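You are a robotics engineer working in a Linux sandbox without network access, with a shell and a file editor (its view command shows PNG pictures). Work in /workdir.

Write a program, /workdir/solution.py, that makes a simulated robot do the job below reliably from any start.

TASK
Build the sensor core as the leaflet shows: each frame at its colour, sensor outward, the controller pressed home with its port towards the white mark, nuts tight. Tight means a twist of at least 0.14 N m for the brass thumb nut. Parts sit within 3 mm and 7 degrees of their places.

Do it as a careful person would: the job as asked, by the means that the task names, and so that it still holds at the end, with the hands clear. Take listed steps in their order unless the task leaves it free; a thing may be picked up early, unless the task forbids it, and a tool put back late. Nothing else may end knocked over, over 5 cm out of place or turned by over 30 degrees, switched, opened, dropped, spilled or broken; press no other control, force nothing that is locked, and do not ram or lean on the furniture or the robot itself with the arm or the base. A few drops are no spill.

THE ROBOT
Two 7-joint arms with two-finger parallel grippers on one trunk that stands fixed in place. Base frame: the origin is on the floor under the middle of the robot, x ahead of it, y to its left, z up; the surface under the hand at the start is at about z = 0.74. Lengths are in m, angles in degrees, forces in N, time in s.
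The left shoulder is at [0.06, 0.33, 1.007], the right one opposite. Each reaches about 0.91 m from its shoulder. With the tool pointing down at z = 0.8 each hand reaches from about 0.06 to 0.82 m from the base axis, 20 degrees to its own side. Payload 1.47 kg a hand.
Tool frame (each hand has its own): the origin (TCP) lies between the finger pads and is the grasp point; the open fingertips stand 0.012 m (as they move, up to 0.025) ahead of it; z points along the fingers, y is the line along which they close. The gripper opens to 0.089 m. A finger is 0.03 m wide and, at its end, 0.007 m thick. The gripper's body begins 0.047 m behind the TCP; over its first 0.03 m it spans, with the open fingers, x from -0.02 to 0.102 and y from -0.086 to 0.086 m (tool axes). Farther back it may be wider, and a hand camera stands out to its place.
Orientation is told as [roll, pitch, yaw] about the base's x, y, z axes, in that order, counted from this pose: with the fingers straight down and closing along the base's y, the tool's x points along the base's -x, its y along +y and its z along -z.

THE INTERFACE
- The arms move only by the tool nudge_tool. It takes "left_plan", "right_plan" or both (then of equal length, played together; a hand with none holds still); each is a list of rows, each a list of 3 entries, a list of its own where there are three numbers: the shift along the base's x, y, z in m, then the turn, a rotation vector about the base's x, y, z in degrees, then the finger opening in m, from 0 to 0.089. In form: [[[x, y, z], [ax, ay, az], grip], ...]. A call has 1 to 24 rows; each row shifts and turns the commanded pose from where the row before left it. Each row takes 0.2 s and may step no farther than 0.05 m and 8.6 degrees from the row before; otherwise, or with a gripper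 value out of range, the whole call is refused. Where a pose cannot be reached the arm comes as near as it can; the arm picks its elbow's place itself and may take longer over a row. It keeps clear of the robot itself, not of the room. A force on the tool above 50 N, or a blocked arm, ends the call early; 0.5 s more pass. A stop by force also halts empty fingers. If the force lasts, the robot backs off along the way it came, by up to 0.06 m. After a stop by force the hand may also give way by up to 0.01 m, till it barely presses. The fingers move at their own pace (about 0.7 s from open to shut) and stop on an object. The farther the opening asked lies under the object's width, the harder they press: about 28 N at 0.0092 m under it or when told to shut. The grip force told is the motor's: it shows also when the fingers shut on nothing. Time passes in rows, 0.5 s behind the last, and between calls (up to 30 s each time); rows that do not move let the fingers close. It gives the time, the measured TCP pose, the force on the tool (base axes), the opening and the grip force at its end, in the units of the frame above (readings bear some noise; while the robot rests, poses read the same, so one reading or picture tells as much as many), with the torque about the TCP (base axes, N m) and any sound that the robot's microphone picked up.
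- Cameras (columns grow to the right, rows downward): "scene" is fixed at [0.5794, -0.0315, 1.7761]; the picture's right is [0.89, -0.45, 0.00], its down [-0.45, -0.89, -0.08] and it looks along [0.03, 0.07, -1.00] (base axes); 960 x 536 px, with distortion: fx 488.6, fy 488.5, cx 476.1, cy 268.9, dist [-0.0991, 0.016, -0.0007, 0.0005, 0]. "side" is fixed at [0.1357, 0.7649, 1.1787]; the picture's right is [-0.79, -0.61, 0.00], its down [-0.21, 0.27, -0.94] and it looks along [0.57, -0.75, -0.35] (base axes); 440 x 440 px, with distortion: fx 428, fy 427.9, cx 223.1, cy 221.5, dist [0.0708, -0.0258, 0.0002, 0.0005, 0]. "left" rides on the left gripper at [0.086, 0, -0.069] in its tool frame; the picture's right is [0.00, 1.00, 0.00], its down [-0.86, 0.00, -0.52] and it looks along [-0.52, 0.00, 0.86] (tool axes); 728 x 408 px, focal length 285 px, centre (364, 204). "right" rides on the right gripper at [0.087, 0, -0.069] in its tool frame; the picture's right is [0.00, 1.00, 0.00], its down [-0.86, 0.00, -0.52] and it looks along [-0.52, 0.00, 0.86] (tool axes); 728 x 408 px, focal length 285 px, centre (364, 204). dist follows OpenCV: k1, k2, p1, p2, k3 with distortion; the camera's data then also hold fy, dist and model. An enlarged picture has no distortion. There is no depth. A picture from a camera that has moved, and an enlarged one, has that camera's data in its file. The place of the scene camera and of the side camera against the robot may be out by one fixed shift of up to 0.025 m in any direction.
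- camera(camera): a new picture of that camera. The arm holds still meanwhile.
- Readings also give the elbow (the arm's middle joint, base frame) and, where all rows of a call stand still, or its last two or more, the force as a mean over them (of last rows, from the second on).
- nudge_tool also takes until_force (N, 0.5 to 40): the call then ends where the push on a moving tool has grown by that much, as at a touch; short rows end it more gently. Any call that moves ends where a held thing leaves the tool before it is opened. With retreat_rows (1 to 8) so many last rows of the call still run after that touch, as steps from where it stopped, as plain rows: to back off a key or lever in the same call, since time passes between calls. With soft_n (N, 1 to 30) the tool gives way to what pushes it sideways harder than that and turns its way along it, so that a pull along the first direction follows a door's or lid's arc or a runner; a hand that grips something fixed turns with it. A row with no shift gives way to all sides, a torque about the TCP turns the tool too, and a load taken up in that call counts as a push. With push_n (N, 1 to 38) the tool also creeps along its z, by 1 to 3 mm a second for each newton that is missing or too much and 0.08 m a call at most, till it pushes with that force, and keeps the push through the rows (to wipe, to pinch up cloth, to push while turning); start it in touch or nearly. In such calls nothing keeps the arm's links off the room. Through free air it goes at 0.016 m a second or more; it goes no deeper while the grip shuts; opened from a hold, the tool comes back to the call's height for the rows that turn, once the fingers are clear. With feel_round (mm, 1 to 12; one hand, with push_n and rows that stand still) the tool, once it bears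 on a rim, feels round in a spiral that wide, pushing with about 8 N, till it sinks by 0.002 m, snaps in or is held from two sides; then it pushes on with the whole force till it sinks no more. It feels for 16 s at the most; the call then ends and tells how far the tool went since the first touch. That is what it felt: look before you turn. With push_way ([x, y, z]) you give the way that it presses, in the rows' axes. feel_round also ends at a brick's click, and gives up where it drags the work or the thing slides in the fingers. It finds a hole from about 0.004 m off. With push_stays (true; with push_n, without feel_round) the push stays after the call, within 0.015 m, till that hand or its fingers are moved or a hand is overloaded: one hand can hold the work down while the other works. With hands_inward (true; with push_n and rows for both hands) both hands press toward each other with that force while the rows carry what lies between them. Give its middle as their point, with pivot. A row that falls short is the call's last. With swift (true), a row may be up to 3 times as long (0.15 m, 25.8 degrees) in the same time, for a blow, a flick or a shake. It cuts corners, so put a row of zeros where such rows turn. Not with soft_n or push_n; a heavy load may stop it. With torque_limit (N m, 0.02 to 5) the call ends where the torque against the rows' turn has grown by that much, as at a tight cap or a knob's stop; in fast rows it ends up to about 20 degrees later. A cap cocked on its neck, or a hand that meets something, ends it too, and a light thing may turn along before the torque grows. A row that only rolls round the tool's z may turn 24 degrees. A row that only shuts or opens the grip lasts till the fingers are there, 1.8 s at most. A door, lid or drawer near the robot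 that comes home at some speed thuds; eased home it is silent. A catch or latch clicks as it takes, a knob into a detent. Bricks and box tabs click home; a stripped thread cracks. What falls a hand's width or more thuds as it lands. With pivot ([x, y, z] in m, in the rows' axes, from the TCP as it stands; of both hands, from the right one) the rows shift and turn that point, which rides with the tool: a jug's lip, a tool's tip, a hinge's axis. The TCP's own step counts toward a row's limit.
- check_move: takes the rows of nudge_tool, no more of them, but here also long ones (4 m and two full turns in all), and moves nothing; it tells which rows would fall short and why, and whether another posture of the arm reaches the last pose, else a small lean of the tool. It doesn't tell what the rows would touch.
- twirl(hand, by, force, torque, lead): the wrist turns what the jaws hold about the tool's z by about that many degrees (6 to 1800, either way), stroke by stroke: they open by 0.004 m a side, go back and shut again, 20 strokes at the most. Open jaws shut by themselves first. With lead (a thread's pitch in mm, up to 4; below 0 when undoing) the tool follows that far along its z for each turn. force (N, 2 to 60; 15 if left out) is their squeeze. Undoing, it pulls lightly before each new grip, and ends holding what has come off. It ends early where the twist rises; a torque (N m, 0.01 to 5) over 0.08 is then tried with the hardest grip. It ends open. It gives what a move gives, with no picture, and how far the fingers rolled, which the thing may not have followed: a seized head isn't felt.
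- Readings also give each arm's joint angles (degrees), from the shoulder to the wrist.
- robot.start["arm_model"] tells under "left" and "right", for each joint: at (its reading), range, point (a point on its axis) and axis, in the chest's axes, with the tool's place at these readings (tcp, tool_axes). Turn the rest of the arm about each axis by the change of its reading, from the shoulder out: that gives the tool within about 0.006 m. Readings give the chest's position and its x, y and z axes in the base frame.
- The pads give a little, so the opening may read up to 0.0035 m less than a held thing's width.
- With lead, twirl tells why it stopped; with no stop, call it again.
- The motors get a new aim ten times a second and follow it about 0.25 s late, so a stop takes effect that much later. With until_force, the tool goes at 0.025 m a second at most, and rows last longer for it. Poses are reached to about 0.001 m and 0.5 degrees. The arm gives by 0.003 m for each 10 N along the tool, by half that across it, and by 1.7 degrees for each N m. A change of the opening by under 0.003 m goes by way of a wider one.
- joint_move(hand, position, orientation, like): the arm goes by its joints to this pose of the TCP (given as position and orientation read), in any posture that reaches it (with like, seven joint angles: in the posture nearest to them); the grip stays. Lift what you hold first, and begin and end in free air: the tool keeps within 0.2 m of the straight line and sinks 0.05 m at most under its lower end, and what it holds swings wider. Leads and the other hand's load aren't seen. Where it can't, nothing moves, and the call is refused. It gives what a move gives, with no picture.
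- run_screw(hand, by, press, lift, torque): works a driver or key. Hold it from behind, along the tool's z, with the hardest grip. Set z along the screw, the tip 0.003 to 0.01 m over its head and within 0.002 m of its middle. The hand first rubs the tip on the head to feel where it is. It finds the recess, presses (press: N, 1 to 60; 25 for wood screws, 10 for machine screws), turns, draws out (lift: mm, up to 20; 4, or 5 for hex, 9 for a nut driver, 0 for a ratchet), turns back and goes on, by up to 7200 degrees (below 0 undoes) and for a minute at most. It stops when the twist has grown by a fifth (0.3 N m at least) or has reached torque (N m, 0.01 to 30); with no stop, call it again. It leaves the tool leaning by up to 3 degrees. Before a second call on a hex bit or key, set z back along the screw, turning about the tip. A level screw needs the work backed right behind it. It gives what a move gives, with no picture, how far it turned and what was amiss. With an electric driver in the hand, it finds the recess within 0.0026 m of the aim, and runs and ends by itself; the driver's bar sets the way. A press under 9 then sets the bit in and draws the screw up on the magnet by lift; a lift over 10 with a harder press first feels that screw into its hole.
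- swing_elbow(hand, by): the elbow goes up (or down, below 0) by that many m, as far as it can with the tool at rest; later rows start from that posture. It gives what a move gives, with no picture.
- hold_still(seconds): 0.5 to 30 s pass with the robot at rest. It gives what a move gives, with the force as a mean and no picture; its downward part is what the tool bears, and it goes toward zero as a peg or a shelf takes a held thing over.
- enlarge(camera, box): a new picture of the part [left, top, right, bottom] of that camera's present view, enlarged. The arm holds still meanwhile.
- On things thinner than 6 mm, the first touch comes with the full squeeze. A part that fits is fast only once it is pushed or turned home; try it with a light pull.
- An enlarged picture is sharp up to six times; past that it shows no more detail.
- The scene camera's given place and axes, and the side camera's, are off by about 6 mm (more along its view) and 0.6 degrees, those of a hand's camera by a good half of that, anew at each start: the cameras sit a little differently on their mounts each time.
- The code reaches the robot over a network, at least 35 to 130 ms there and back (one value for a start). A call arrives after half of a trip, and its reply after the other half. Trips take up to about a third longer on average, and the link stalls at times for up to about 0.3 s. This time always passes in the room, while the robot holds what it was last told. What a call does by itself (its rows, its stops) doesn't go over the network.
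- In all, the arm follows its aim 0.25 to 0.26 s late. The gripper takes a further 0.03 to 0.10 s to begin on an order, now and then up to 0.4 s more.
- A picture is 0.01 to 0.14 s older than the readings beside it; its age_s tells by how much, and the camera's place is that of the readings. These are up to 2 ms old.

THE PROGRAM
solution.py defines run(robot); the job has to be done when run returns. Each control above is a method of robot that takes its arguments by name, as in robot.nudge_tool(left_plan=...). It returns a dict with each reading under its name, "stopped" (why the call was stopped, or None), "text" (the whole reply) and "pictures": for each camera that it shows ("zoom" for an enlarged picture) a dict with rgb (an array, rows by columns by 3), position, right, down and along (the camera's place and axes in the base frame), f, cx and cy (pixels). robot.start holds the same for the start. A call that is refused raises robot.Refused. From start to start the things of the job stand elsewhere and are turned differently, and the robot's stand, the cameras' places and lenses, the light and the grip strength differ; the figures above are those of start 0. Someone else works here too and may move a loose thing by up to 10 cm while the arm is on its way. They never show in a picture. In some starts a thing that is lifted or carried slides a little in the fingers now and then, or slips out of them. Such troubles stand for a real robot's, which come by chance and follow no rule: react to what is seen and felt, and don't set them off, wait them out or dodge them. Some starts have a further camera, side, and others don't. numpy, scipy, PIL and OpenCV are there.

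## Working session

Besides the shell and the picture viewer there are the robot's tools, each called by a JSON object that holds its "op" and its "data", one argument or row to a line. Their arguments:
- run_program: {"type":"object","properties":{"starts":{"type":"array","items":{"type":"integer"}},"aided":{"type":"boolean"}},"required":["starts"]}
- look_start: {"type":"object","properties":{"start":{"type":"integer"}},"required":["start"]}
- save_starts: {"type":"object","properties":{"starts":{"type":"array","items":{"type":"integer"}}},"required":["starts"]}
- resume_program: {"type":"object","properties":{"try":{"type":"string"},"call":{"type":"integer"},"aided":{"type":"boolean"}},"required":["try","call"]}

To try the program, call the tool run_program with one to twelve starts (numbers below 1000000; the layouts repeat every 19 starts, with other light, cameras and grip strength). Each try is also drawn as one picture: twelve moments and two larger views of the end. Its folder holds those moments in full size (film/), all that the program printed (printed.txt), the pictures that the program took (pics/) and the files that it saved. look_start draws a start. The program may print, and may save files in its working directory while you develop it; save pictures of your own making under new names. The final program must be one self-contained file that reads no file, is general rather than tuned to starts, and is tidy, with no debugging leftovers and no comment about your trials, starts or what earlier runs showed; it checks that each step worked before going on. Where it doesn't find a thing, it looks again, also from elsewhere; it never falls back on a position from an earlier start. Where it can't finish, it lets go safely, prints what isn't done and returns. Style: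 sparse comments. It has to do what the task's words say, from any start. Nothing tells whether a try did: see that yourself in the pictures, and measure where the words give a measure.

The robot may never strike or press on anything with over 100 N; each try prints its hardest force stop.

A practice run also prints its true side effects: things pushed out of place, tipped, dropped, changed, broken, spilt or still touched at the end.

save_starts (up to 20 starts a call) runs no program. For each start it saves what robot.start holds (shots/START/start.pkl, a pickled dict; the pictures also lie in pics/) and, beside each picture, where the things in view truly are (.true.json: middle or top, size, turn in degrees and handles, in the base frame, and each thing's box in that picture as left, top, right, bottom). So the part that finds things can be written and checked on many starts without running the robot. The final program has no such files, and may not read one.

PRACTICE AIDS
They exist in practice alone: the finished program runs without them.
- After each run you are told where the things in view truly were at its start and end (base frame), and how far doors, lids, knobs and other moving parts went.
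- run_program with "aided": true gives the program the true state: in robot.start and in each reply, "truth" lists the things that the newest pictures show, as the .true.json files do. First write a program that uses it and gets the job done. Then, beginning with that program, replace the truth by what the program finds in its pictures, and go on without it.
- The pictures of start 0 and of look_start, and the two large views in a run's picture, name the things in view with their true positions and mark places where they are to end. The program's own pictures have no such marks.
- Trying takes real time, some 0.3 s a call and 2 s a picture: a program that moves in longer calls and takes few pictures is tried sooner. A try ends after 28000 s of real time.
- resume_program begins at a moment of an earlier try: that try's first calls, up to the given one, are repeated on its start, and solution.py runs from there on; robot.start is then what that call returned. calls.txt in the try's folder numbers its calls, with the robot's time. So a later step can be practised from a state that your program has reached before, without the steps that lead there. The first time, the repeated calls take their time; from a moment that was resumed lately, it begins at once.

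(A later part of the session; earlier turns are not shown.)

```bash
cd /workdir && for d in runs/018_start*; do echo "$d: $(tail -2 $d/printed.txt | tr '\n' ' ' | cut -c1-200)"; grep TROUBLE $d/log.txt | cut -c1-110 | head -12; done
```

```text
runs/018_start0: Trying again: the nut slipped out of the fingers. The sensor core is built. 
646 #420 TROUBLE the post slipped out of the fingers
891 #611 TROUBLE the blue frame does not go in
940 #665 TROUBLE the blue frame does not go in
989 #720 TROUBLE the blue frame does not go in
1038 #775 TROUBLE the blue frame does not go in
1754 #1164 TROUBLE the nut slipped out of the fingers
runs/018_start1: Trying again: the nut is not tight. The sensor core is built. 
223 #158 TROUBLE the battery does not go in
688 #506 TROUBLE the post slipped out of the fingers
989 #688 TROUBLE the green frame is nowhere to be seen
1913 #1016 TROUBLE the nut is not tight
runs/018_start12: Stopped: trying again did not help. Not done: nut, nut, nut 
1549 #822 TROUBLE the nut is not tight
1712 #842 TROUBLE the nut is not tight
1977 #864 TROUBLE the nut is not tight
2002 #881 TROUBLE the nut slipped out of the fingers
2047 #908 TROUBLE the nut cannot be gripped where it lies
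2072 #914 TROUBLE the nut cannot be gripped where it lies
2100 #920 TROUBLE the nut cannot be gripped where it lies
2129 #926 TROUBLE the nut cannot be gripped where it lies
runs/018_start14: Trying again: the blue frame is no longer where it was. The sensor core is built. 
723 #500 TROUBLE the blue frame is no longer where it was
runs/018_start15: Trying again: the nut is not tight. The sensor core is built. 
1257 #771 TROUBLE the nut is not tight
1958 #913 TROUBLE the nut is not tight
runs/018_start16: Also, the yellow frame cannot be laid down. Not done: yellow frame, top frame, nut, nut, nut, nut 
988 #652 TROUBLE the red frame is nowhere to be seen
1110 #733 TROUBLE the yellow frame cannot be laid down
1115 #735 TROUBLE the yellow frame cannot be laid down
1116 #736 TROUBLE the yellow frame cannot be laid down
1118 #737 TROUBLE the yellow frame cannot be laid down
1122 #740 TROUBLE the yellow frame cannot be laid down
1126 #743 TROUBLE the yellow frame cannot be laid down
1130 #746 TROUBLE the yellow frame cannot be laid down
1133 #749 TROUBLE the yellow frame cannot be laid down
1136 #750 TROUBLE the yellow frame cannot be laid down
runs/018_start2: Stopped: trying again did not help. Not done: nut 
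1746 #881 TROUBLE the nut is not tight
1896 #903 TROUBLE the nut is not tight
2235 #1016 TROUBLE the nut missed its rod
2252 #1034 TROUBLE the nut missed its rod
2324 #1078 TROUBLE the nut missed its rod
2341 #1097 TROUBLE the nut missed its rod
2415 #1145 TROUBLE the nut missed its rod
2486 #1188 TROUBLE the nut missed its rod
2704 #1215 TROUBLE the nut is not tight
2763 #1255 TROUBLE the nut missed its rod
runs/018_start4: Trying again: the fingers did not close on the nut. The sensor core is built. 
1220 #752 TROUBLE the fingers did not close on the nut
runs/018_start6: The sensor core is built. 
runs/018_start7: Trying again: the nut is not tight. The sensor core is built. 
1272 #782 TROUBLE the nut is not tight
runs/018_start8: Trying again: the nut slipped out of the fingers. The sensor core is built. 
180 #132 TROUBLE the battery does not go in
232 #187 TROUBLE the battery does not go in
547 #400 TROUBLE the controller is not in its place
981 #708 TROUBLE the blue frame keeps shifting in the fingers
1016 #730 TROUBLE the blue frame keeps shifting in the fingers
1052 #752 TROUBLE the blue frame keeps shifting in the fingers
1087 #774 TROUBLE the blue frame keeps shifting in the fingers
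1123 #796 TROUBLE the blue frame keeps shifting in the fingers
1159 #818 TROUBLE the blue frame keeps shifting in the fingers
1194 #840 TROUBLE the blue frame keeps shifting in the fingers
1796 #1159 TROUBLE the nut slipped out of the fingers
runs/018_start9: Also, the right hand did not get there. Not done: nut, nut, nut 
215 #149 TROUBLE the battery does not go in
266 #205 TROUBLE the battery does not go in
1669 #965 TROUBLE the nut is not tight
1701 #987 TROUBLE the nut slipped out of the fingers
1748 #999 TROUBLE the nut is no longer where it was
1803 #1031 TROUBLE the base is no longer where it was
1821 #1040 TROUBLE the right hand did not get there
1827 #1045 TROUBLE the right hand did not get there
1831 #1049 TROUBLE the right hand did not get there
1837 #1054 TROUBLE the right hand did not get there
```

```bash
cd /workdir && grep -n "twirl" runs/018_start{1,12,15,2,7,9}/log.txt | cut -c1-260 | head -70; sed -n '/==== step blue/,/TROUBLE/p' runs/018_start0/log.txt | cut -c1-130 | tail -50
```

```text
runs/018_start1/log.txt:573:1369 #923 twirl (596.1,-47.1,868.2|-140.5 t179.7) 348 900 None
runs/018_start1/log.txt:574:1426 #924 twirl (596.1,-46.2,866.7|-141.1 t179.1) 349 900 None
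runs/018_start1/log.txt:575:1478 #925 twirl (596.7,-46.8,866.2|-32.7 t178.6) 241 380 the twist at the wrist rose to the torque asked for
runs/018_start1/log.txt:601:1588 #967 twirl (521.6,8.8,869.1|-136.3 t179.6) -7.42 900 None
runs/018_start1/log.txt:602:1653 #968 twirl (521.1,8.9,867.9|43.8 t179.4) 173 900 None
runs/018_start1/log.txt:603:1696 #969 twirl (521.7,9.2,866.9|-62.8 t178.8) 279 481 the twist at the wrist rose to the torque asked for
runs/018_start1/log.txt:630:1816 #1011 twirl (466.1,-66.5,868.9|38.4 t179.0) 175 900 None
runs/018_start1/log.txt:631:1873 #1012 twirl (465.4,-66.7,866.6|38.5 t178.8) 174 900 None
runs/018_start1/log.txt:632:1910 #1013 twirl (465.1,-67.4,865.2|-16.1 t178.7) 229 395 it turns too hard, or the strokes slip, at about 0.21 N m
runs/018_start1/log.txt:643:1977 #1037 twirl (464.4,-67.6,864.0|21.2 t179.8) 192 293 the twist at the wrist rose to the torque asked for
runs/018_start1/log.txt:680:2125 #1103 twirl (540.5,-123.1,868.3|-141.0 t179.5) 344 900 None
runs/018_start1/log.txt:681:2183 #1104 twirl (539.8,-123.2,867.1|-141.3 t179.6) 345 900 None
runs/018_start1/log.txt:682:2234 #1105 twirl (539.7,-123.2,866.6|59.2 t179.5) 144 388 the twist at the wrist rose to the torque asked for
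runs/018_start12/log.txt:487:1146 #749 twirl (536.9,23.6,869.6|-132.3 t179.4) 349 900 None
runs/018_start12/log.txt:488:1204 #750 twirl (536.1,22.6,868.3|-132.9 t179.3) 349 900 None
runs/018_start12/log.txt:489:1270 #751 twirl (536.0,22.5,867.1|16.4 t179.2) 200 560 the twist at the wrist rose to the torque asked for
runs/018_start12/log.txt:534:1421 #817 twirl (558.0,114.7,869.4|-132.8 t179.4) -5.44 900 None
runs/018_start12/log.txt:535:1487 #818 twirl (557.4,114.4,866.8|46.8 t179.5) 175 900 None
runs/018_start12/log.txt:536:1546 #819 twirl (557.4,114.9,866.3|24.3 t179.6) 198 533 it turns too hard, or the strokes slip, at about 0.17 N m
runs/018_start12/log.txt:547:1636 #838 twirl (558.2,116.1,864.8|-107.2 t179.8) 96 900 None
runs/018_start12/log.txt:548:1710 #839 twirl (558.0,117.4,865.6|-84.4 t179.0) 119 665 it turns too hard, or the strokes slip, at about 0.19 N m
runs/018_start12/log.txt:559:1796 #858 twirl (557.5,115.8,865.4|59.3 t179.9) 263 558 None
runs/018_start12/log.txt:560:1854 #859 twirl (557.5,115.7,865.1|-120.4 t179.7) 82.9 900 None
runs/018_start12/log.txt:561:1912 #860 twirl (558.1,116.6,865.6|-119.8 t179.1) 83.4 720 None
runs/018_start12/log.txt:562:1974 #861 twirl (558.4,117.1,866.1|-120.0 t178.8) 83.1 540 None
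runs/018_start15/log.txt:493:1150 #766 twirl (540.7,55.9,868.1|-132.2 t179.6) -9.04 900 None
runs/018_start15/log.txt:494:1208 #767 twirl (541.1,55.8,865.6|-132.8 t179.7) -8.47 900 None
runs/018_start15/log.txt:495:1254 #768 twirl (540.1,55.9,864.9|-8.5 t179.4) 227 389 it turns too hard, or the strokes slip, at about 0.21 N m
runs/018_start15/log.txt:506:1346 #788 twirl (540.6,55.2,864.1|-74.3 t179.4) 135 440 None
runs/018_start15/log.txt:507:1420 #789 twirl (541.5,54.7,863.9|-80.8 t179.6) 129 513 the twist at the wrist rose to the torque asked for
runs/018_start15/log.txt:556:1556 #855 twirl (539.1,147.5,868.4|152.3 t179.6) -6.85 900 None
runs/018_start15/log.txt:557:1614 #856 twirl (538.9,148.1,866.7|151.3 t179.1) -7.9 900 None
runs/018_start15/log.txt:558:1660 #857 twirl (538.7,148.2,866.6|-83.5 t179.0) 117 414 the twist at the wrist rose to the torque asked for
runs/018_start15/log.txt:588:1790 #907 twirl (444.5,145.8,868.2|-28.3 t179.4) 177 900 None
runs/018_start15/log.txt:589:1848 #908 twirl (443.8,145.8,866.9|-28.5 t178.7) 177 900 None
runs/018_start15/log.txt:590:1910 #909 twirl (443.6,145.1,866.2|-28.1 t178.7) 178 720 None
runs/018_start15/log.txt:591:1954 #910 twirl (443.3,145.7,866.6|-165.4 t178.7) 40.3 540 None
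runs/018_start15/log.txt:602:2024 #930 twirl (442.4,145.6,864.9|-39.0 t179.6) 167 370 the twist at the wrist rose to the torque asked for
runs/018_start15/log.txt:631:2149 #972 twirl (446.2,51.4,867.7|-42.9 t179.7) 173 900 None
runs/018_start15/log.txt:632:2207 #973 twirl (444.6,52.0,865.7|-43.3 t178.9) 173 900 None
runs/018_start15/log.txt:633:2244 #974 twirl (443.7,52.4,865.8|-88.0 t178.5) 128 385 the twist at the wrist rose to the torque asked for
runs/018_start2/log.txt:515:1163 #783 twirl (583.3,45.7,869.2|-127.8 t179.5) 343 900 None
runs/018_start2/log.txt:516:1221 #784 twirl (583.0,45.1,868.0|-128.2 t179.3) 344 900 None
runs/018_start2/log.txt:517:1263 #785 twirl (583.4,44.7,867.7|75.7 t179.3) 140 388 the twist at the wrist rose to the torque asked for
runs/018_start2/log.txt:547:1372 #829 twirl (547.7,132.7,868.4|-127.9 t179.6) -8.61 900 None
runs/018_start2/log.txt:548:1428 #830 twirl (548.2,133.0,865.7|-128.1 t179.7) -8.42 900 None
runs/018_start2/log.txt:549:1480 #831 twirl (546.9,134.3,864.2|127.0 t179.6) 96.6 378 the twist at the wrist rose to the torque asked for
runs/018_start2/log.txt:579:1592 #875 twirl (460.8,97.2,865.5|-127.7 t179.6) -5.47 900 None
runs/018_start2/log.txt:580:1658 #876 twirl (460.5,97.8,865.5|51.1 t179.5) 176 900 None
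runs/018_start2/log.txt:581:1706 #877 twirl (460.4,98.0,865.9|50.7 t179.3) 176 720 None
runs/018_start2/log.txt:582:1744 #878 twirl (460.7,97.6,867.7|50.3 t178.9) 177 540 None
runs/018_start2/log.txt:593:1824 #898 twirl (459.7,99.5,867.2|-171.8 t176.0) 38.2 900 None
runs/018_start2/log.txt:594:1890 #899 twirl (457.6,96.9,869.8|177.3 t175.5) 27.6 730 None
runs/018_start2/log.txt:595:1892 #900 twirl (456.8,97.6,872.4|177.3 t175.5) 27.6 0 the jaws are shut, and hold nothing
runs/018_start2/log.txt:633:2069 #971 twirl (456.7,92.1,867.4|-35.7 t179.4) 175 900 None
runs/018_start2/log.txt:634:2127 #972 twirl (457.2,92.0,864.8|-36.1 t178.9) 175 900 None
runs/018_start2/log.txt:635:2170 #973 twirl (456.5,92.3,864.3|47.2 t178.7) 258 383 the twist at the wrist rose to the torque asked for
runs/018_start2/log.txt:796:2555 #1209 twirl (495.1,5.8,866.0|-125.7 t179.3) 343 900 None
runs/018_start2/log.txt:797:2612 #1210 twirl (495.6,5.1,866.3|-126.3 t179.1) 344 900 None
runs/018_start2/log.txt:798:2659 #1211 twirl (496.2,6.4,866.6|-126.8 t179.1) 344 720 None
runs/018_start2/log.txt:799:2701 #1212 twirl (495.4,6.5,866.5|-127.2 t178.6) 345 540 None
runs/018_start7/log.txt:493:1166 #777 twirl (618.3,-47.4,868.3|-136.5 t179.4) 343 900 None
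runs/018_start7/log.txt:494:1224 #778 twirl (618.3,-47.2,866.5|-137.0 t178.7) 344 900 None
runs/018_start7/log.txt:495:1268 #779 twirl (618.1,-47.6,867.0|-8.1 t178.6) 215 399 it turns too hard, or the strokes slip, at about 0.21 N m
runs/018_start7/log.txt:506:1372 #800 twirl (619.7,-47.6,863.2|3.0 t179.7) 204 900 None
runs/018_start7/log.txt:507:1385 #801 twirl (619.2,-47.5,863.2|-24.8 t179.6) 232 28 the twist at the wrist rose to the torque asked for
runs/018_start7/log.txt:539:1506 #854 twirl (622.1,46.8,868.5|-136.5 t179.2) -9.67 900 None
runs/018_start7/log.txt:540:1563 #855 twirl (622.3,48.0,866.6|-137.1 t179.2) -8.99 900 None
runs/018_start7/log.txt:541:1633 #856 twirl (622.3,47.9,865.8|-33.2 t179.3) 247 575 the twist at the wrist rose to the torque asked for
runs/018_start7/log.txt:570:1751 #904 twirl (529.0,51.8,867.0|-137.0 t179.1) -3.85 900 None
839 #557   snap k058_held
850 #564 core 0.63 (510.3,79.3,740.0|-177.2) [-0.25 -0.37 0.00]
850 #564 in hand 0.74 [-1.9 -0.26 -1.7] [0.35 -0.22 0.00]
850 #564   snap k059_held
854 #566   feel -1.4 [-0.22 0.14] [0.33 0.35 -0.08] [0.00 0.00 0.00]
854 #567   feel -0.8 [-0.02 0.16] [0.46 -0.14 -0.08] [0.90 -2.4 0.40]
855 #568   feel 0.2 [0.66 0.34] [-0.45 -0.09 -0.18] [0.60 -2.8 1.5]
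856 #569   feel 0.2 [0.69 0.22] [-0.15 -0.07 -0.18] [0.80 -0.60 3.2]
857 #570   feel 0.3 [0.46 0.03] [0.06 -0.16 -0.18] [-0.70 -1.2 3.4]
858 #571   feel 0.3 [-0.20 -0.27] [0.05 -0.06 -0.18] [1.1 -0.80 2.8]
859 #572   feel 0.5 [-0.30 -0.47] [0.05 -0.06 -0.18] [0.50 -0.10 3.1]
860 #573   feel 0.7 [-0.39 -0.71] [0.15 -0.06 -0.18] [-0.60 -0.40 2.3]
860 #574   feel 0.7 [-0.29 -0.65] [0.25 -0.05 -0.08] [0.10 -1.3 3.6]
861 #575   feel 0.7 [-0.39 -0.65] [0.25 -0.05 -0.08] [-0.10 -2.1 2.9]
862 #576   feel 0.6 [-0.22 -0.64] [0.46 -0.14 -0.08] [0.40 -2.6 3.0]
863 #577   feel 1 [0.22 -0.68] [-0.15 0.03 0.02] [-1.00 -2.3 1.1]
864 #578   feel 0.9 [0.46 -0.51] [-0.06 0.13 0.12] [0.80 -3.1 5.5]
865 #579   feel 0.9 [0.56 -0.51] [-0.06 0.13 0.12] [-0.50 -2.5 4.4]
866 #580   feel 0.9 [0.21 -0.54] [0.04 0.24 0.12] [1.00 -3.7 4.7]
866 #581   feel 0.9 [0.21 -0.54] [0.04 0.24 0.12] [0.40 -3.7 3.1]
867 #582   feel 1 [-0.30 -0.44] [0.04 0.24 0.22] [1.2 -4.5 4.3]
868 #583   feel 0.9 [-0.40 -0.34] [0.04 0.24 0.22] [0.70 -3.3 4.4]
869 #584   feel 0.8 [0.42 -0.41] [-0.05 0.03 0.12] [0.10 -2.7 3.7]
870 #585   feel 0.9 [-0.29 -0.34] [0.04 0.24 0.12] [1.1 -3.8 4.2]
871 #586   feel 1.1 [-0.21 -0.46] [-0.16 0.23 0.12] [0.80 -1.8 4.4]
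872 #587   feel 1.2 [0.76 -0.37] [-0.16 0.13 0.02] [-0.10 -1.7 5.6]
872 #588   feel 1.1 [-0.49 -0.58] [0.14 0.24 0.22] [0.80 -3.8 4.2]
873 #589   feel 1.2 [0.36 -0.71] [-0.06 0.13 0.12] [-0.50 -1.9 4.7]
874 #590   feel 1.2 [0.11 -0.64] [0.04 0.24 0.12] [0.60 -3.9 5.1]
875 #591   feel 1.3 [-0.01 -0.66] [-0.16 0.23 0.12] [1.9 -1.8 4.7]
876 #592   feel 1.1 [0.13 -0.70] [0.15 0.04 0.12] [-0.40 -3.6 3.6]
876 #593   feel 1 [-0.09 -0.54] [0.04 0.24 0.12] [-0.70 -4.0 3.5]
877 #594   feel 1 [-0.19 -0.54] [0.04 0.24 0.12] [0.80 -3.6 4.6]
878 #595   feel 0.9 [0.17 -0.49] [0.14 0.14 0.12] [0.10 -4.8 4.4]
879 #596   feel 0.9 [-0.09 -0.48] [0.14 0.24 0.12] [0.90 -3.1 4.5]
880 #597   feel 1.3 [1.3 -0.28] [-0.15 0.03 0.02] [-0.30 -3.0 5.4]
881 #598   feel 1 [-0.18 -0.42] [0.24 0.25 0.22] [0.90 -5.7 4.0]
882 #599   feel 1 [-0.03 -0.35] [0.04 0.14 0.12] [1.1 -3.6 4.4]
882 #600   feel 0.8 [0.27 -0.09] [0.14 0.14 0.12] [0.50 -3.9 3.5]
883 #601   feel 0.7 [-0.09 -0.08] [0.14 0.24 0.12] [0.50 -4.2 4.7]
884 #602   feel 1.3 [0.85 -0.13] [-0.26 0.12 0.02] [0.00 -1.7 5.4]
885 #603   feel 1.3 [0.51 -0.24] [0.04 0.24 0.12] [1.3 -2.8 4.5]
886 #604   feel 1.5 [-0.56 -0.35] [-0.17 0.33 0.12] [1.6 -2.2 4.1]
887 #605   feel 1.5 [0.27 -0.38] [-0.15 -0.07 0.12] [-0.70 -1.5 4.6]
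887 #606   feel 1.1 [-0.07 -0.40] [0.15 0.04 0.22] [0.50 -3.8 3.5]
888 #607   feel 1.1 [-0.33 -0.32] [-0.05 -0.07 0.22] [-0.20 -1.7 3.1]
889 #608   feel 1 [0.38 -0.06] [0.05 -0.06 0.22] [-0.50 -2.7 4.0]
890 #609   feel 0.9 [-1.4 -0.01] [-0.06 0.13 0.22] [1.3 -2.5 3.7]
891 #610   feel 1.3 [0.46 -0.20] [-0.35 -0.08 0.12] [-1.4 -2.1 3.8]
891 #611 TROUBLE the blue frame does not go in
```

```bash
cd /workdir && sed -n '/==== step controller/,/==== step post/p' runs/018_start8/log.txt | cut -c1-150 | head -70;  sed -n '/==== step battery/,/TROUBLE/p' runs/018_start9/log.txt | cut -c1-150 | head -30
```

```text
446 #328 [real 569 cpu 34] ==== step controller
456 #333   snap k026_wide
460 #336 located <controller (690.6,93.7,740.1|149.9 t1.0) s0.86> from [<controller (690.5,93.5,740.0|149.9) s0.88>] was <controller (690.4,94.0,740.0
460 #336   snap k027_close
460 #336   off [248.2 8.5 -44.7] 0.231 13.8
460 #336 grasp left 8 0 w29.1 (690.6,93.6,769.9|-30.1 t180.0)
465 #340 before pick 0.794 [-0.09 0.38 0.00]
465 #340   snap k028_pick
473 #343 at grasp [-0.00 0.00 0.00] [0.19 0.12 -0.08] [-0.10 -0.10 -0.10]
474 #344 gripped 29.4 [1.1 0.20 0.10]
476 #345 lifted 29.4 [-0.80 0.10 0.00]
492 #354 core 0.8 (442.3,85.0,740.0|136.2) [0.23 -0.05 -0.00]
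492 #354 in hand 0.7 [-0.12 -0.21 -0.01] [-0.15 -0.25 0.13]
492 #354   snap k029_held
496 #356   peck -2.1 [0.58 -0.60] [0.25 0.03 0.12] [0.00 0.00 0.00]
496 #357   peck -1.1 [0.58 -0.40] [0.25 0.03 0.12] [-0.40 -0.60 -1.00]
497 #358   peck -0.4 [0.08 0.50] [0.25 0.03 0.12] [-0.30 -1.4 -1.3]
498 #359   peck -0 [0.08 0.50] [0.25 0.03 0.12] [0.10 0.00 0.80]
499 #360   peck 0.6 [-0.02 -0.13] [0.11 0.02 0.02] [0.70 0.70 2.2]
500 #361   peck 0.7 [-0.02 -0.20] [0.25 0.03 0.12] [1.7 0.00 -0.90]
501 #362   peck 0.7 [-0.01 -0.16] [0.17 0.24 0.02] [2.3 1.3 1.3]
502 #363   peck 0.8 [0.01 -0.16] [0.17 0.10 0.12] [-0.20 0.60 2.6]
502 #363   plug 0.8 [0.01 -0.16] [0.17 0.10 0.12] [-0.20 0.60 2.6] [0.02 -0.02 0.00]
502 #364   plug 1.2 [0.32 -0.54] [0.32 0.10 0.12] [-1.00 1.1 6.8] [-0.01 -0.01 0.00]
503 #365   plug 1.2 [0.75 -0.72] [0.10 0.16 -0.28] [-1.7 2.4 8.9] [-0.07 -0.03 0.02]
504 #366   plug 1.3 [1.0 -1.2] [0.38 0.32 -0.18] [-0.20 0.70 9.6] [-0.10 -0.09 0.02]
505 #367   plug 1.5 [1.1 -1.4] [0.17 0.10 -0.08] [-3.1 2.0 14.8] [-0.12 -0.10 -0.01]
506 #368   plug 1.6 [1.6 -1.7] [0.38 0.32 -0.08] [-2.3 1.00 16.8] [-0.19 -0.10 -0.01]
513 #375 core 0.8 (442.2,84.9,740.0|136.2) [-0.10 -0.18 0.00]
513 #375 confirm 0.42 (444.2,82.6,786.1|136.5 t3.9)
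513 #375   snap k030_confirm
513 #375   off [1.2 -1.2 1.3] 4.06 -0.423
520 #380   press [0.04 -0.83 7.3] [0.00 0.00 0.00]
521 #381   press [0.57 -0.55 4.7] [-1.1 0.30 1.4]
522 #382   press [1.2 -1.3 4.5] [0.20 1.4 5.1]
524 #383   press [1.7 -1.7 3.9] [-2.8 1.9 11.9]
525 #384   press [2.6 -2.5 3.7] [-3.8 2.1 18.1]
526 #385   press [3.2 -3.1 3.5] [-3.8 4.0 22.2]
527 #386   press [3.9 -3.5 3.4] [-5.1 4.6 26.9]
533 #393 core 0.72 (442.4,84.9,740.0|136.2) [0.26 0.07 -0.00]
533 #393 confirm 0.47 (443.5,83.5,786.0|136.1 t5.9)
533 #393   snap k031_confirm
533 #393   off [0.10 -0.22 1.2] 6.07 -0.874
547 #400 core 0.79 (442.0,84.8,740.0|136.2) [-0.41 -0.12 -0.00]
547 #400 confirm 0.69 (444.7,81.8,787.5|135.9 t9.7)
547 #400   snap k032_confirm
547 #400   off [1.4 -1.5 2.6] 9.82 -1.04
547 #400 TROUBLE the controller is not in its place
552 #403   snap k033_wide
556 #406 located <controller (445.0,81.9,787.6|135.8 t9.4) s0.71> from [<controller (445.0,81.9,787.5|135.4 t9.7) s0.69>] was <controller (444.7,81.8,
556 #406   snap k034_close
556 #406   off [1.7 -1.4 2.7] 9.54 -1.14
556 #406 grasp right 27 10 w29.1 (441.2,85.3,816.9|135.8 t170.0)
567 #412 before pick 0.747 [-0.01 0.28 0.00]
567 #412   snap k035_pick
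574 #415 at grasp [-0.00 -0.00 0.00] [-0.03 -0.11 -0.11] [0.30 -0.30 -0.70]
575 #416 gripped 29.1 [0.00 0.30 0.20]
577 #417 lifted 29.1 [0.40 -0.40 -0.10]
591 #426 core 0.67 (442.1,85.4,740.0|136.2) [0.07 0.58 0.00]
591 #426 in hand 0.59 [0.57 0.32 -0.77] [0.25 -0.14 -0.02]
591 #426   snap k036_held
595 #428   peck -1.8 [0.15 -0.42] [0.16 0.07 0.12] [0.00 0.00 0.00]
596 #429   peck -1.5 [0.15 -0.34] [0.02 0.07 0.12] [1.2 1.8 0.90]
597 #430   peck -1.5 [0.15 -0.44] [0.02 0.07 0.12] [1.5 1.2 0.10]
598 #431   peck -0.5 [-0.01 0.02] [0.09 0.14 0.12] [1.6 0.00 0.40]
598 #432   peck -0.2 [-0.15 0.28] [0.16 0.07 0.12] [0.70 0.00 1.6]
599 #433   peck 0.4 [-0.25 0.38] [0.16 0.07 0.12] [-0.60 -0.70 2.4]
600 #434   peck 0.4 [-0.35 0.26] [0.02 0.07 0.12] [0.80 2.0 -0.20]
601 #435   peck 0.4 [-0.25 0.28] [0.16 0.07 0.12] [-0.10 -0.40 1.8]
602 #436   peck 0.5 [-0.19 0.32] [0.09 -0.00 0.02] [-2.4 -0.10 3.3]
122 #76 [real 175 cpu 20] ==== step battery
135 #80   snap k007_wide
142 #83 located <battery (766.9,163.8,739.5|-40.5 t0.7) s0.75> from [<battery (766.3,163.9,740.0|-39.8) s0.75>] was <battery (771.1,165.9,740.0|-41.0)
142 #83   snap k008_close
142 #83   off [222.5 133.6 -8.2] 1.85e-05 -57.1
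142 #83 grasp left 43 10 w27.4 (764.2,166.2,769.7|-40.5 t170.0)
148 #87 before pick 0.891 [0.01 0.60 -0.00]
148 #87   snap k009_pick
157 #92 at grasp [0.00 -0.00 0.00] [0.01 -0.14 0.17] [-0.10 -0.40 1.1]
158 #93 gripped 27.8 [-0.10 0.10 0.20]
160 #94 lifted 27.8 [0.70 0.30 -0.90]
177 #103 core 0.76 (539.3,48.8,740.0|16.5) [0.37 0.34 -0.00]
177 #103 in hand 0.75 [0.02 -0.24 -0.35] [-0.30 -0.27 -0.52]
177 #103   snap k010_held
179 #104   feel -2.5 [0.60 0.59] [0.05 0.15 -0.37] [0.00 0.00 0.00]
180 #105   feel -1.3 [-0.20 -0.51] [0.05 0.15 -0.37] [0.30 0.00 0.00]
181 #106   feel -0.8 [-0.18 -0.34] [0.05 0.15 0.13] [-0.10 1.00 0.10]
182 #107   feel 0.1 [0.32 0.66] [0.05 0.15 0.13] [-0.50 0.70 0.60]
183 #108   feel 1.5 [0.32 0.06] [0.05 0.15 0.13] [-1.00 1.4 2.2]
183 #109   feel 2 [-0.17 0.01] [0.14 0.18 0.15] [0.90 -1.6 0.90]
184 #110   feel 2 [-0.13 0.05] [0.08 0.05 0.13] [0.40 0.80 3.4]
185 #111   feel 2 [-0.13 0.05] [0.08 0.05 0.13] [-1.1 0.30 4.3]
186 #112   feel 2 [-0.13 0.05] [0.08 0.05 0.13] [-0.20 0.50 4.2]
187 #113   feel 2.2 [-0.25 0.07] [0.04 -0.17 0.12] [-0.30 0.90 3.8]
187 #114   feel 2.2 [-0.23 0.02] [0.13 -0.14 0.13] [-0.80 -0.10 4.3]
188 #115   feel 2.2 [-0.20 0.05] [0.06 -0.26 0.12] [-1.3 2.6 5.3]
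189 #116   feel 2.2 [-0.23 0.02] [0.13 -0.14 0.13] [-0.90 1.3 4.3]
190 #117   feel 2.2 [-0.18 0.03] [0.10 -0.04 0.13] [0.20 2.4 4.9]
190 #118   feel 2.2 [-0.19 0.05] [0.06 -0.26 0.22] [-1.9 1.1 6.5]
191 #119   feel 2.2 [-0.19 0.05] [0.06 -0.26 0.22] [-1.1 1.5 5.5]
```

```bash
cd /workdir && for s in 0 6 9 14; do echo "--- $s"; grep -E " (plug|press|SOUND) " runs/018_start$s/log.txt | cut -c1-110 | head -22; done; sed -n '/==== step controller/,/==== step post/p' runs/018_start8/log.txt | cut -c1-110 | tail -32
```

```text
--- 0
436 #266   plug -0.1 [0.32 -0.15] [0.12 0.07 0.09] [-1.8 2.3 3.2] [0.10 0.09 -0.01]
437 #267   plug 0.5 [0.62 0.00] [0.21 0.28 0.09] [-1.4 2.8 5.9] [0.11 0.05 0.02]
438 #268   plug 1 [0.72 0.00] [0.21 0.28 0.09] [-3.5 2.8 8.2] [0.13 0.09 -0.01]
439 #269   plug 2.2 [0.68 -0.25] [0.31 0.39 0.09] [-2.9 3.5 10.9] [0.11 0.04 -0.02]
440 #270   plug 2.4 [0.77 -0.20] [0.02 0.17 0.09] [-3.7 2.3 11.7] [0.14 0.08 0.01]
440 #271   plug 4.2 [0.82 -0.20] [0.21 0.28 0.09] [-1.8 1.7 10.9] [0.02 0.05 -0.03]
440 #272 SOUND heard: snap [stopped text time chest position chest axes heard pictures]
441 #272   plug 5.4 [0.78 -0.10] [0.21 0.38 0.09] [-4.3 2.0 13.4] [0.10 0.02 0.03]
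442 #273   plug 5.5 [0.71 -0.05] [-0.08 0.06 0.19] [-5.7 1.9 16.4] [0.09 -0.01 0.07]
458 #285   press [-0.02 0.61 7.2] [0.00 0.00 0.00]
460 #286   press [0.08 0.51 4.7] [0.50 -0.10 0.60]
460 #287   press [0.28 1.2 1.9] [0.70 -0.30 -0.90]
462 #288   press [-0.02 1.7 -0.18] [0.90 0.20 0.50]
463 #289   press [0.52 1.6 -0.48] [-1.7 1.7 6.0]
464 #290   press [0.52 1.6 -0.58] [-4.8 3.9 11.8]
465 #291   press [0.36 1.7 -0.68] [-7.2 6.0 17.4]
466 #292   press [0.31 1.7 -0.98] [-9.3 4.6 22.0]
467 #293   press [0.39 1.6 -1.1] [-8.0 5.4 24.1]
644 #420 SOUND heard: thud [stopped text time chest position chest axes heard stopped (right hand) pictures]
644 #420 SOUND stopped (right hand): the held thing left the tool; the commanded pose is now the measured one 
1747 #1162 SOUND stopped in row 6 (right hand): the held thing left the tool; the commanded pose is now the me
--- 6
442 #278   plug 0.5 [-0.15 -0.23] [0.31 -0.25 0.27] [-1.3 -0.30 3.6] [-0.02 0.04 -0.01]
442 #279   plug 0.8 [-0.19 -0.24] [-0.44 0.05 0.27] [0.00 0.60 4.2] [0.01 0.01 -0.01]
443 #280   plug 1.5 [-0.20 -0.06] [0.17 0.03 0.27] [-0.70 -1.00 7.1] [0.00 0.05 -0.01]
444 #281   plug 1.6 [-0.15 -0.05] [0.15 0.13 0.27] [-1.7 -0.50 7.8] [-0.02 0.05 0.00]
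445 #282   plug 2.4 [-0.15 0.35] [0.15 0.13 0.27] [-2.3 -0.80 9.4] [-0.06 0.10 0.02]
446 #283   plug 2.9 [-0.05 0.35] [0.15 0.13 0.27] [-2.5 -2.6 11.8] [-0.10 0.08 -0.02]
446 #284 SOUND heard: snap [stopped text time chest position chest axes heard pictures]
446 #284   plug 5.9 [0.34 0.40] [0.06 0.12 0.17] [-2.1 -1.7 12.0] [-0.02 0.09 0.00]
447 #285   plug 6.1 [0.29 0.40] [0.07 0.02 0.17] [-4.1 -3.0 13.9] [-0.01 0.14 0.03]
448 #286   plug 6.2 [0.39 0.50] [0.07 0.02 0.27] [-6.6 -5.3 19.5] [-0.11 0.24 0.01]
464 #299   press [-0.13 -0.63 7.5] [0.00 0.00 0.00]
465 #300   press [-0.73 -1.2 5.3] [0.30 -0.20 -0.50]
466 #301   press [-0.63 -1.1 2.5] [0.30 -0.10 -0.40]
467 #302   press [-0.13 -0.63 -0.80] [1.1 0.80 -0.10]
468 #303   press [0.32 -0.12 -1.1] [-2.0 -1.4 4.6]
469 #304   press [0.59 -0.22 -1.3] [-2.2 -1.5 8.2]
470 #305   press [0.69 -0.22 -1.5] [-4.3 -3.2 12.9]
471 #306   press [0.79 -0.12 -1.6] [-6.5 -5.8 17.0]
472 #307   press [0.87 -0.06 -2.1] [-8.5 -5.6 21.4]
473 #308   press [0.87 -0.20 -2.6] [-3.6 -3.6 22.3]
474 #309   press [0.90 -0.41 -2.8] [-6.7 -4.0 26.4]
--- 9
547 #379   plug -0.1 [-0.19 -0.18] [-0.00 0.11 -0.03] [-0.30 2.2 2.8] [0.06 -0.04 -0.01]
548 #380   plug 0.3 [-0.03 -0.09] [0.03 0.01 -0.03] [-1.7 2.6 5.5] [0.04 0.05 0.03]
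549 #381   plug 1.1 [0.37 -0.09] [0.03 0.01 -0.03] [-2.3 2.4 6.6] [0.08 0.04 0.01]
549 #382   plug 1.8 [0.37 0.09] [0.07 0.23 -0.04] [-2.3 2.8 8.4] [0.07 0.04 0.01]
550 #383   plug 2.8 [0.64 0.13] [0.19 0.16 0.07] [-3.4 2.7 10.2] [0.07 0.09 0.01]
551 #384   plug 3.2 [0.73 0.15] [0.14 0.36 -0.05] [-0.80 2.7 12.1] [0.08 0.02 -0.01]
551 #385 SOUND heard: snap [stopped text time chest position chest axes heard pictures]
552 #385   plug 5.2 [0.75 0.11] [0.23 0.38 -0.05] [-1.5 1.7 9.1] [0.04 0.05 0.03]
553 #386   plug 6.4 [0.87 0.25] [0.75 0.01 -0.12] [-2.8 2.3 13.0] [0.04 0.10 0.01]
553 #387   plug 6.5 [0.98 0.26] [0.12 0.04 -0.13] [-2.6 2.2 14.3] [-0.03 0.12 0.16]
554 #388   plug 6.7 [1.1 0.30] [0.04 0.33 -0.15] [-2.7 1.7 17.9] [0.07 0.03 0.11]
571 #401   press [0.20 0.94 7.1] [0.00 0.00 0.00]
572 #402   press [0.50 0.74 3.5] [-0.20 -1.00 -0.80]
573 #403   press [0.20 -0.16 1.2] [-0.50 0.00 0.90]
574 #404   press [0.55 -0.49 -0.77] [0.60 -1.3 2.5]
575 #405   press [0.58 -0.54 -0.87] [-1.2 1.2 7.7]
576 #406   press [0.65 -0.59 -1.1] [-3.9 3.3 12.6]
577 #407   press [0.75 -0.59 -1.3] [-6.3 3.5 16.9]
578 #408   press [0.85 -0.49 -1.7] [-9.5 4.7 21.2]
579 #409   press [0.75 -0.41 -2.1] [-10.0 5.5 25.5]
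1700 #987 SOUND stopped (left hand): the held thing left the tool; the commanded pose is now the measured one 
--- 14
408 #259   plug 0.2 [0.29 -0.34] [-0.02 0.01 -0.05] [-1.00 -0.80 3.5] [0.01 0.05 0.02]
408 #260   plug 0.5 [0.53 -0.10] [-0.09 0.07 -0.05] [-2.0 -2.6 5.9] [-0.04 0.06 0.05]
409 #261   plug 0.9 [0.60 -0.09] [-0.11 0.21 -0.05] [-0.40 -1.5 5.8] [-0.01 0.06 -0.02]
410 #262   plug 1.8 [0.70 0.01] [-0.11 0.21 0.05] [-2.1 -2.9 9.5] [-0.06 0.08 -0.04]
411 #263   plug 2.1 [0.77 0.09] [-0.26 0.34 0.05] [-2.0 -2.3 10.7] [-0.08 0.04 -0.02]
411 #264   plug 2.8 [0.63 0.12] [-0.13 -0.29 0.15] [-3.2 -4.3 13.9] [-0.08 0.06 -0.03]
411 #265 SOUND heard: snap [stopped text time chest position chest axes heard pictures]
412 #265   plug 5.3 [0.63 0.14] [-0.36 -0.10 0.15] [-0.20 -0.80 11.1] [0.03 -0.03 -0.07]
413 #266   plug 5.5 [0.60 0.20] [-0.28 -0.16 0.25] [-0.70 -4.2 14.7] [0.01 0.05 0.02]
414 #267   plug 5.7 [0.73 0.24] [-0.36 -0.10 0.15] [-2.4 -4.7 17.6] [-0.04 0.11 -0.02]
427 #279   press [0.52 0.03 7.1] [0.00 0.00 0.00]
428 #280   press [0.72 0.43 4.5] [0.30 -1.2 -0.20]
429 #281   press [0.82 0.63 1.2] [-0.20 -0.80 0.10]
430 #282   press [1.4 0.69 0.22] [1.2 -0.70 2.5]
430 #283   press [1.4 0.79 0.02] [-0.50 -3.1 7.9]
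431 #284   press [1.5 0.83 -0.07] [-3.4 -4.0 11.4]
432 #285   press [1.6 0.89 -0.08] [-3.4 -5.9 14.5]
433 #286   press [1.6 0.86 -0.27] [-3.9 -4.6 17.7]
434 #287   press [1.4 1.1 -0.87] [-3.8 -4.8 22.0]
435 #288   press [1.2 0.96 -1.3] [-6.7 -8.6 25.7]
600 #434   peck 0.4 [-0.35 0.26] [0.02 0.07 0.12] [0.80 2.0 -0.20]
601 #435   peck 0.4 [-0.25 0.28] [0.16 0.07 0.12] [-0.10 -0.40 1.8]
602 #436   peck 0.5 [-0.19 0.32] [0.09 -0.00 0.02] [-2.4 -0.10 3.3]
602 #436   plug 0.5 [-0.19 0.32] [0.09 -0.00 0.02] [-2.4 -0.10 3.3] [0.02 0.03 -0.01]
602 #437   plug 0.7 [-0.25 0.26] [0.02 0.07 0.12] [-0.60 -0.30 4.8] [0.00 0.03 0.01]
603 #438   plug 1.4 [-0.15 0.36] [0.02 0.07 0.02] [-1.7 -1.3 7.2] [-0.01 -0.01 0.06]
604 #439   plug 2.1 [-0.35 0.26] [0.02 0.07 0.02] [-2.6 -2.3 9.0] [-0.05 0.01 0.00]
605 #440   plug 3.2 [0.05 0.56] [0.02 0.07 0.02] [-4.2 -3.2 12.8] [-0.07 0.09 -0.01]
605 #441 SOUND heard: snap [stopped text time chest position chest axes heard pictures]
606 #441   plug 5.7 [0.45 0.66] [0.02 0.07 0.02] [-3.2 -3.0 11.3] [-0.05 0.07 -0.03]
607 #442   plug 5.8 [0.46 0.77] [-0.19 0.28 0.11] [0.50 -2.3 12.6] [-0.04 0.06 0.06]
608 #443   plug 5.8 [0.45 0.74] [-0.33 0.28 0.01] [-1.7 -1.2 13.3] [-0.01 0.06 0.04]
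608 #444   plug 6 [0.55 0.72] [0.09 0.28 -0.09] [-3.3 -3.9 18.8] [-0.05 0.17 0.01]
615 #451 core 0.7 (442.1,85.2,740.0|136.3) [-0.01 -0.15 0.00]
615 #451 confirm 0.74 (441.6,85.3,785.2|135.8 t0.5)
615 #451   snap k037_confirm
615 #451   off [-0.29 0.34 0.50] 0.454 0.181
623 #456   press [-0.35 -0.94 7.9] [0.00 0.00 0.00]
624 #457   press [-1.1 -0.27 4.4] [0.40 -1.2 -0.40]
625 #458   press [-1.3 -1.3 2.0] [0.10 -0.40 -0.10]
626 #459   press [-1.0 -1.5 -1.4] [-0.30 0.10 1.8]
627 #460   press [-0.92 -1.6 -1.5] [-2.4 -0.90 5.7]
628 #461   press [-0.86 -1.5 -1.7] [-2.0 -2.2 12.0]
629 #462   press [-0.73 -1.4 -1.8] [-2.5 -3.8 15.1]
630 #463   press [-0.60 -1.1 -2.2] [-4.4 -4.7 19.7]
632 #464   press [-0.37 -0.78 -2.5] [-6.4 -5.2 22.0]
632 #465   press [-0.15 -0.66 -2.9] [-6.8 -5.5 24.5]
639 #472 core 0.72 (442.1,85.0,740.0|136.3) [0.05 -0.26 0.00]
639 #472 confirm 0.72 (441.5,85.3,784.1|136.2 t2.4)
639 #472   snap k038_confirm
639 #472   off [-0.25 0.34 -0.68] 2.27 0.491
639 #472 [real 808 cpu 45] ==== step post
```

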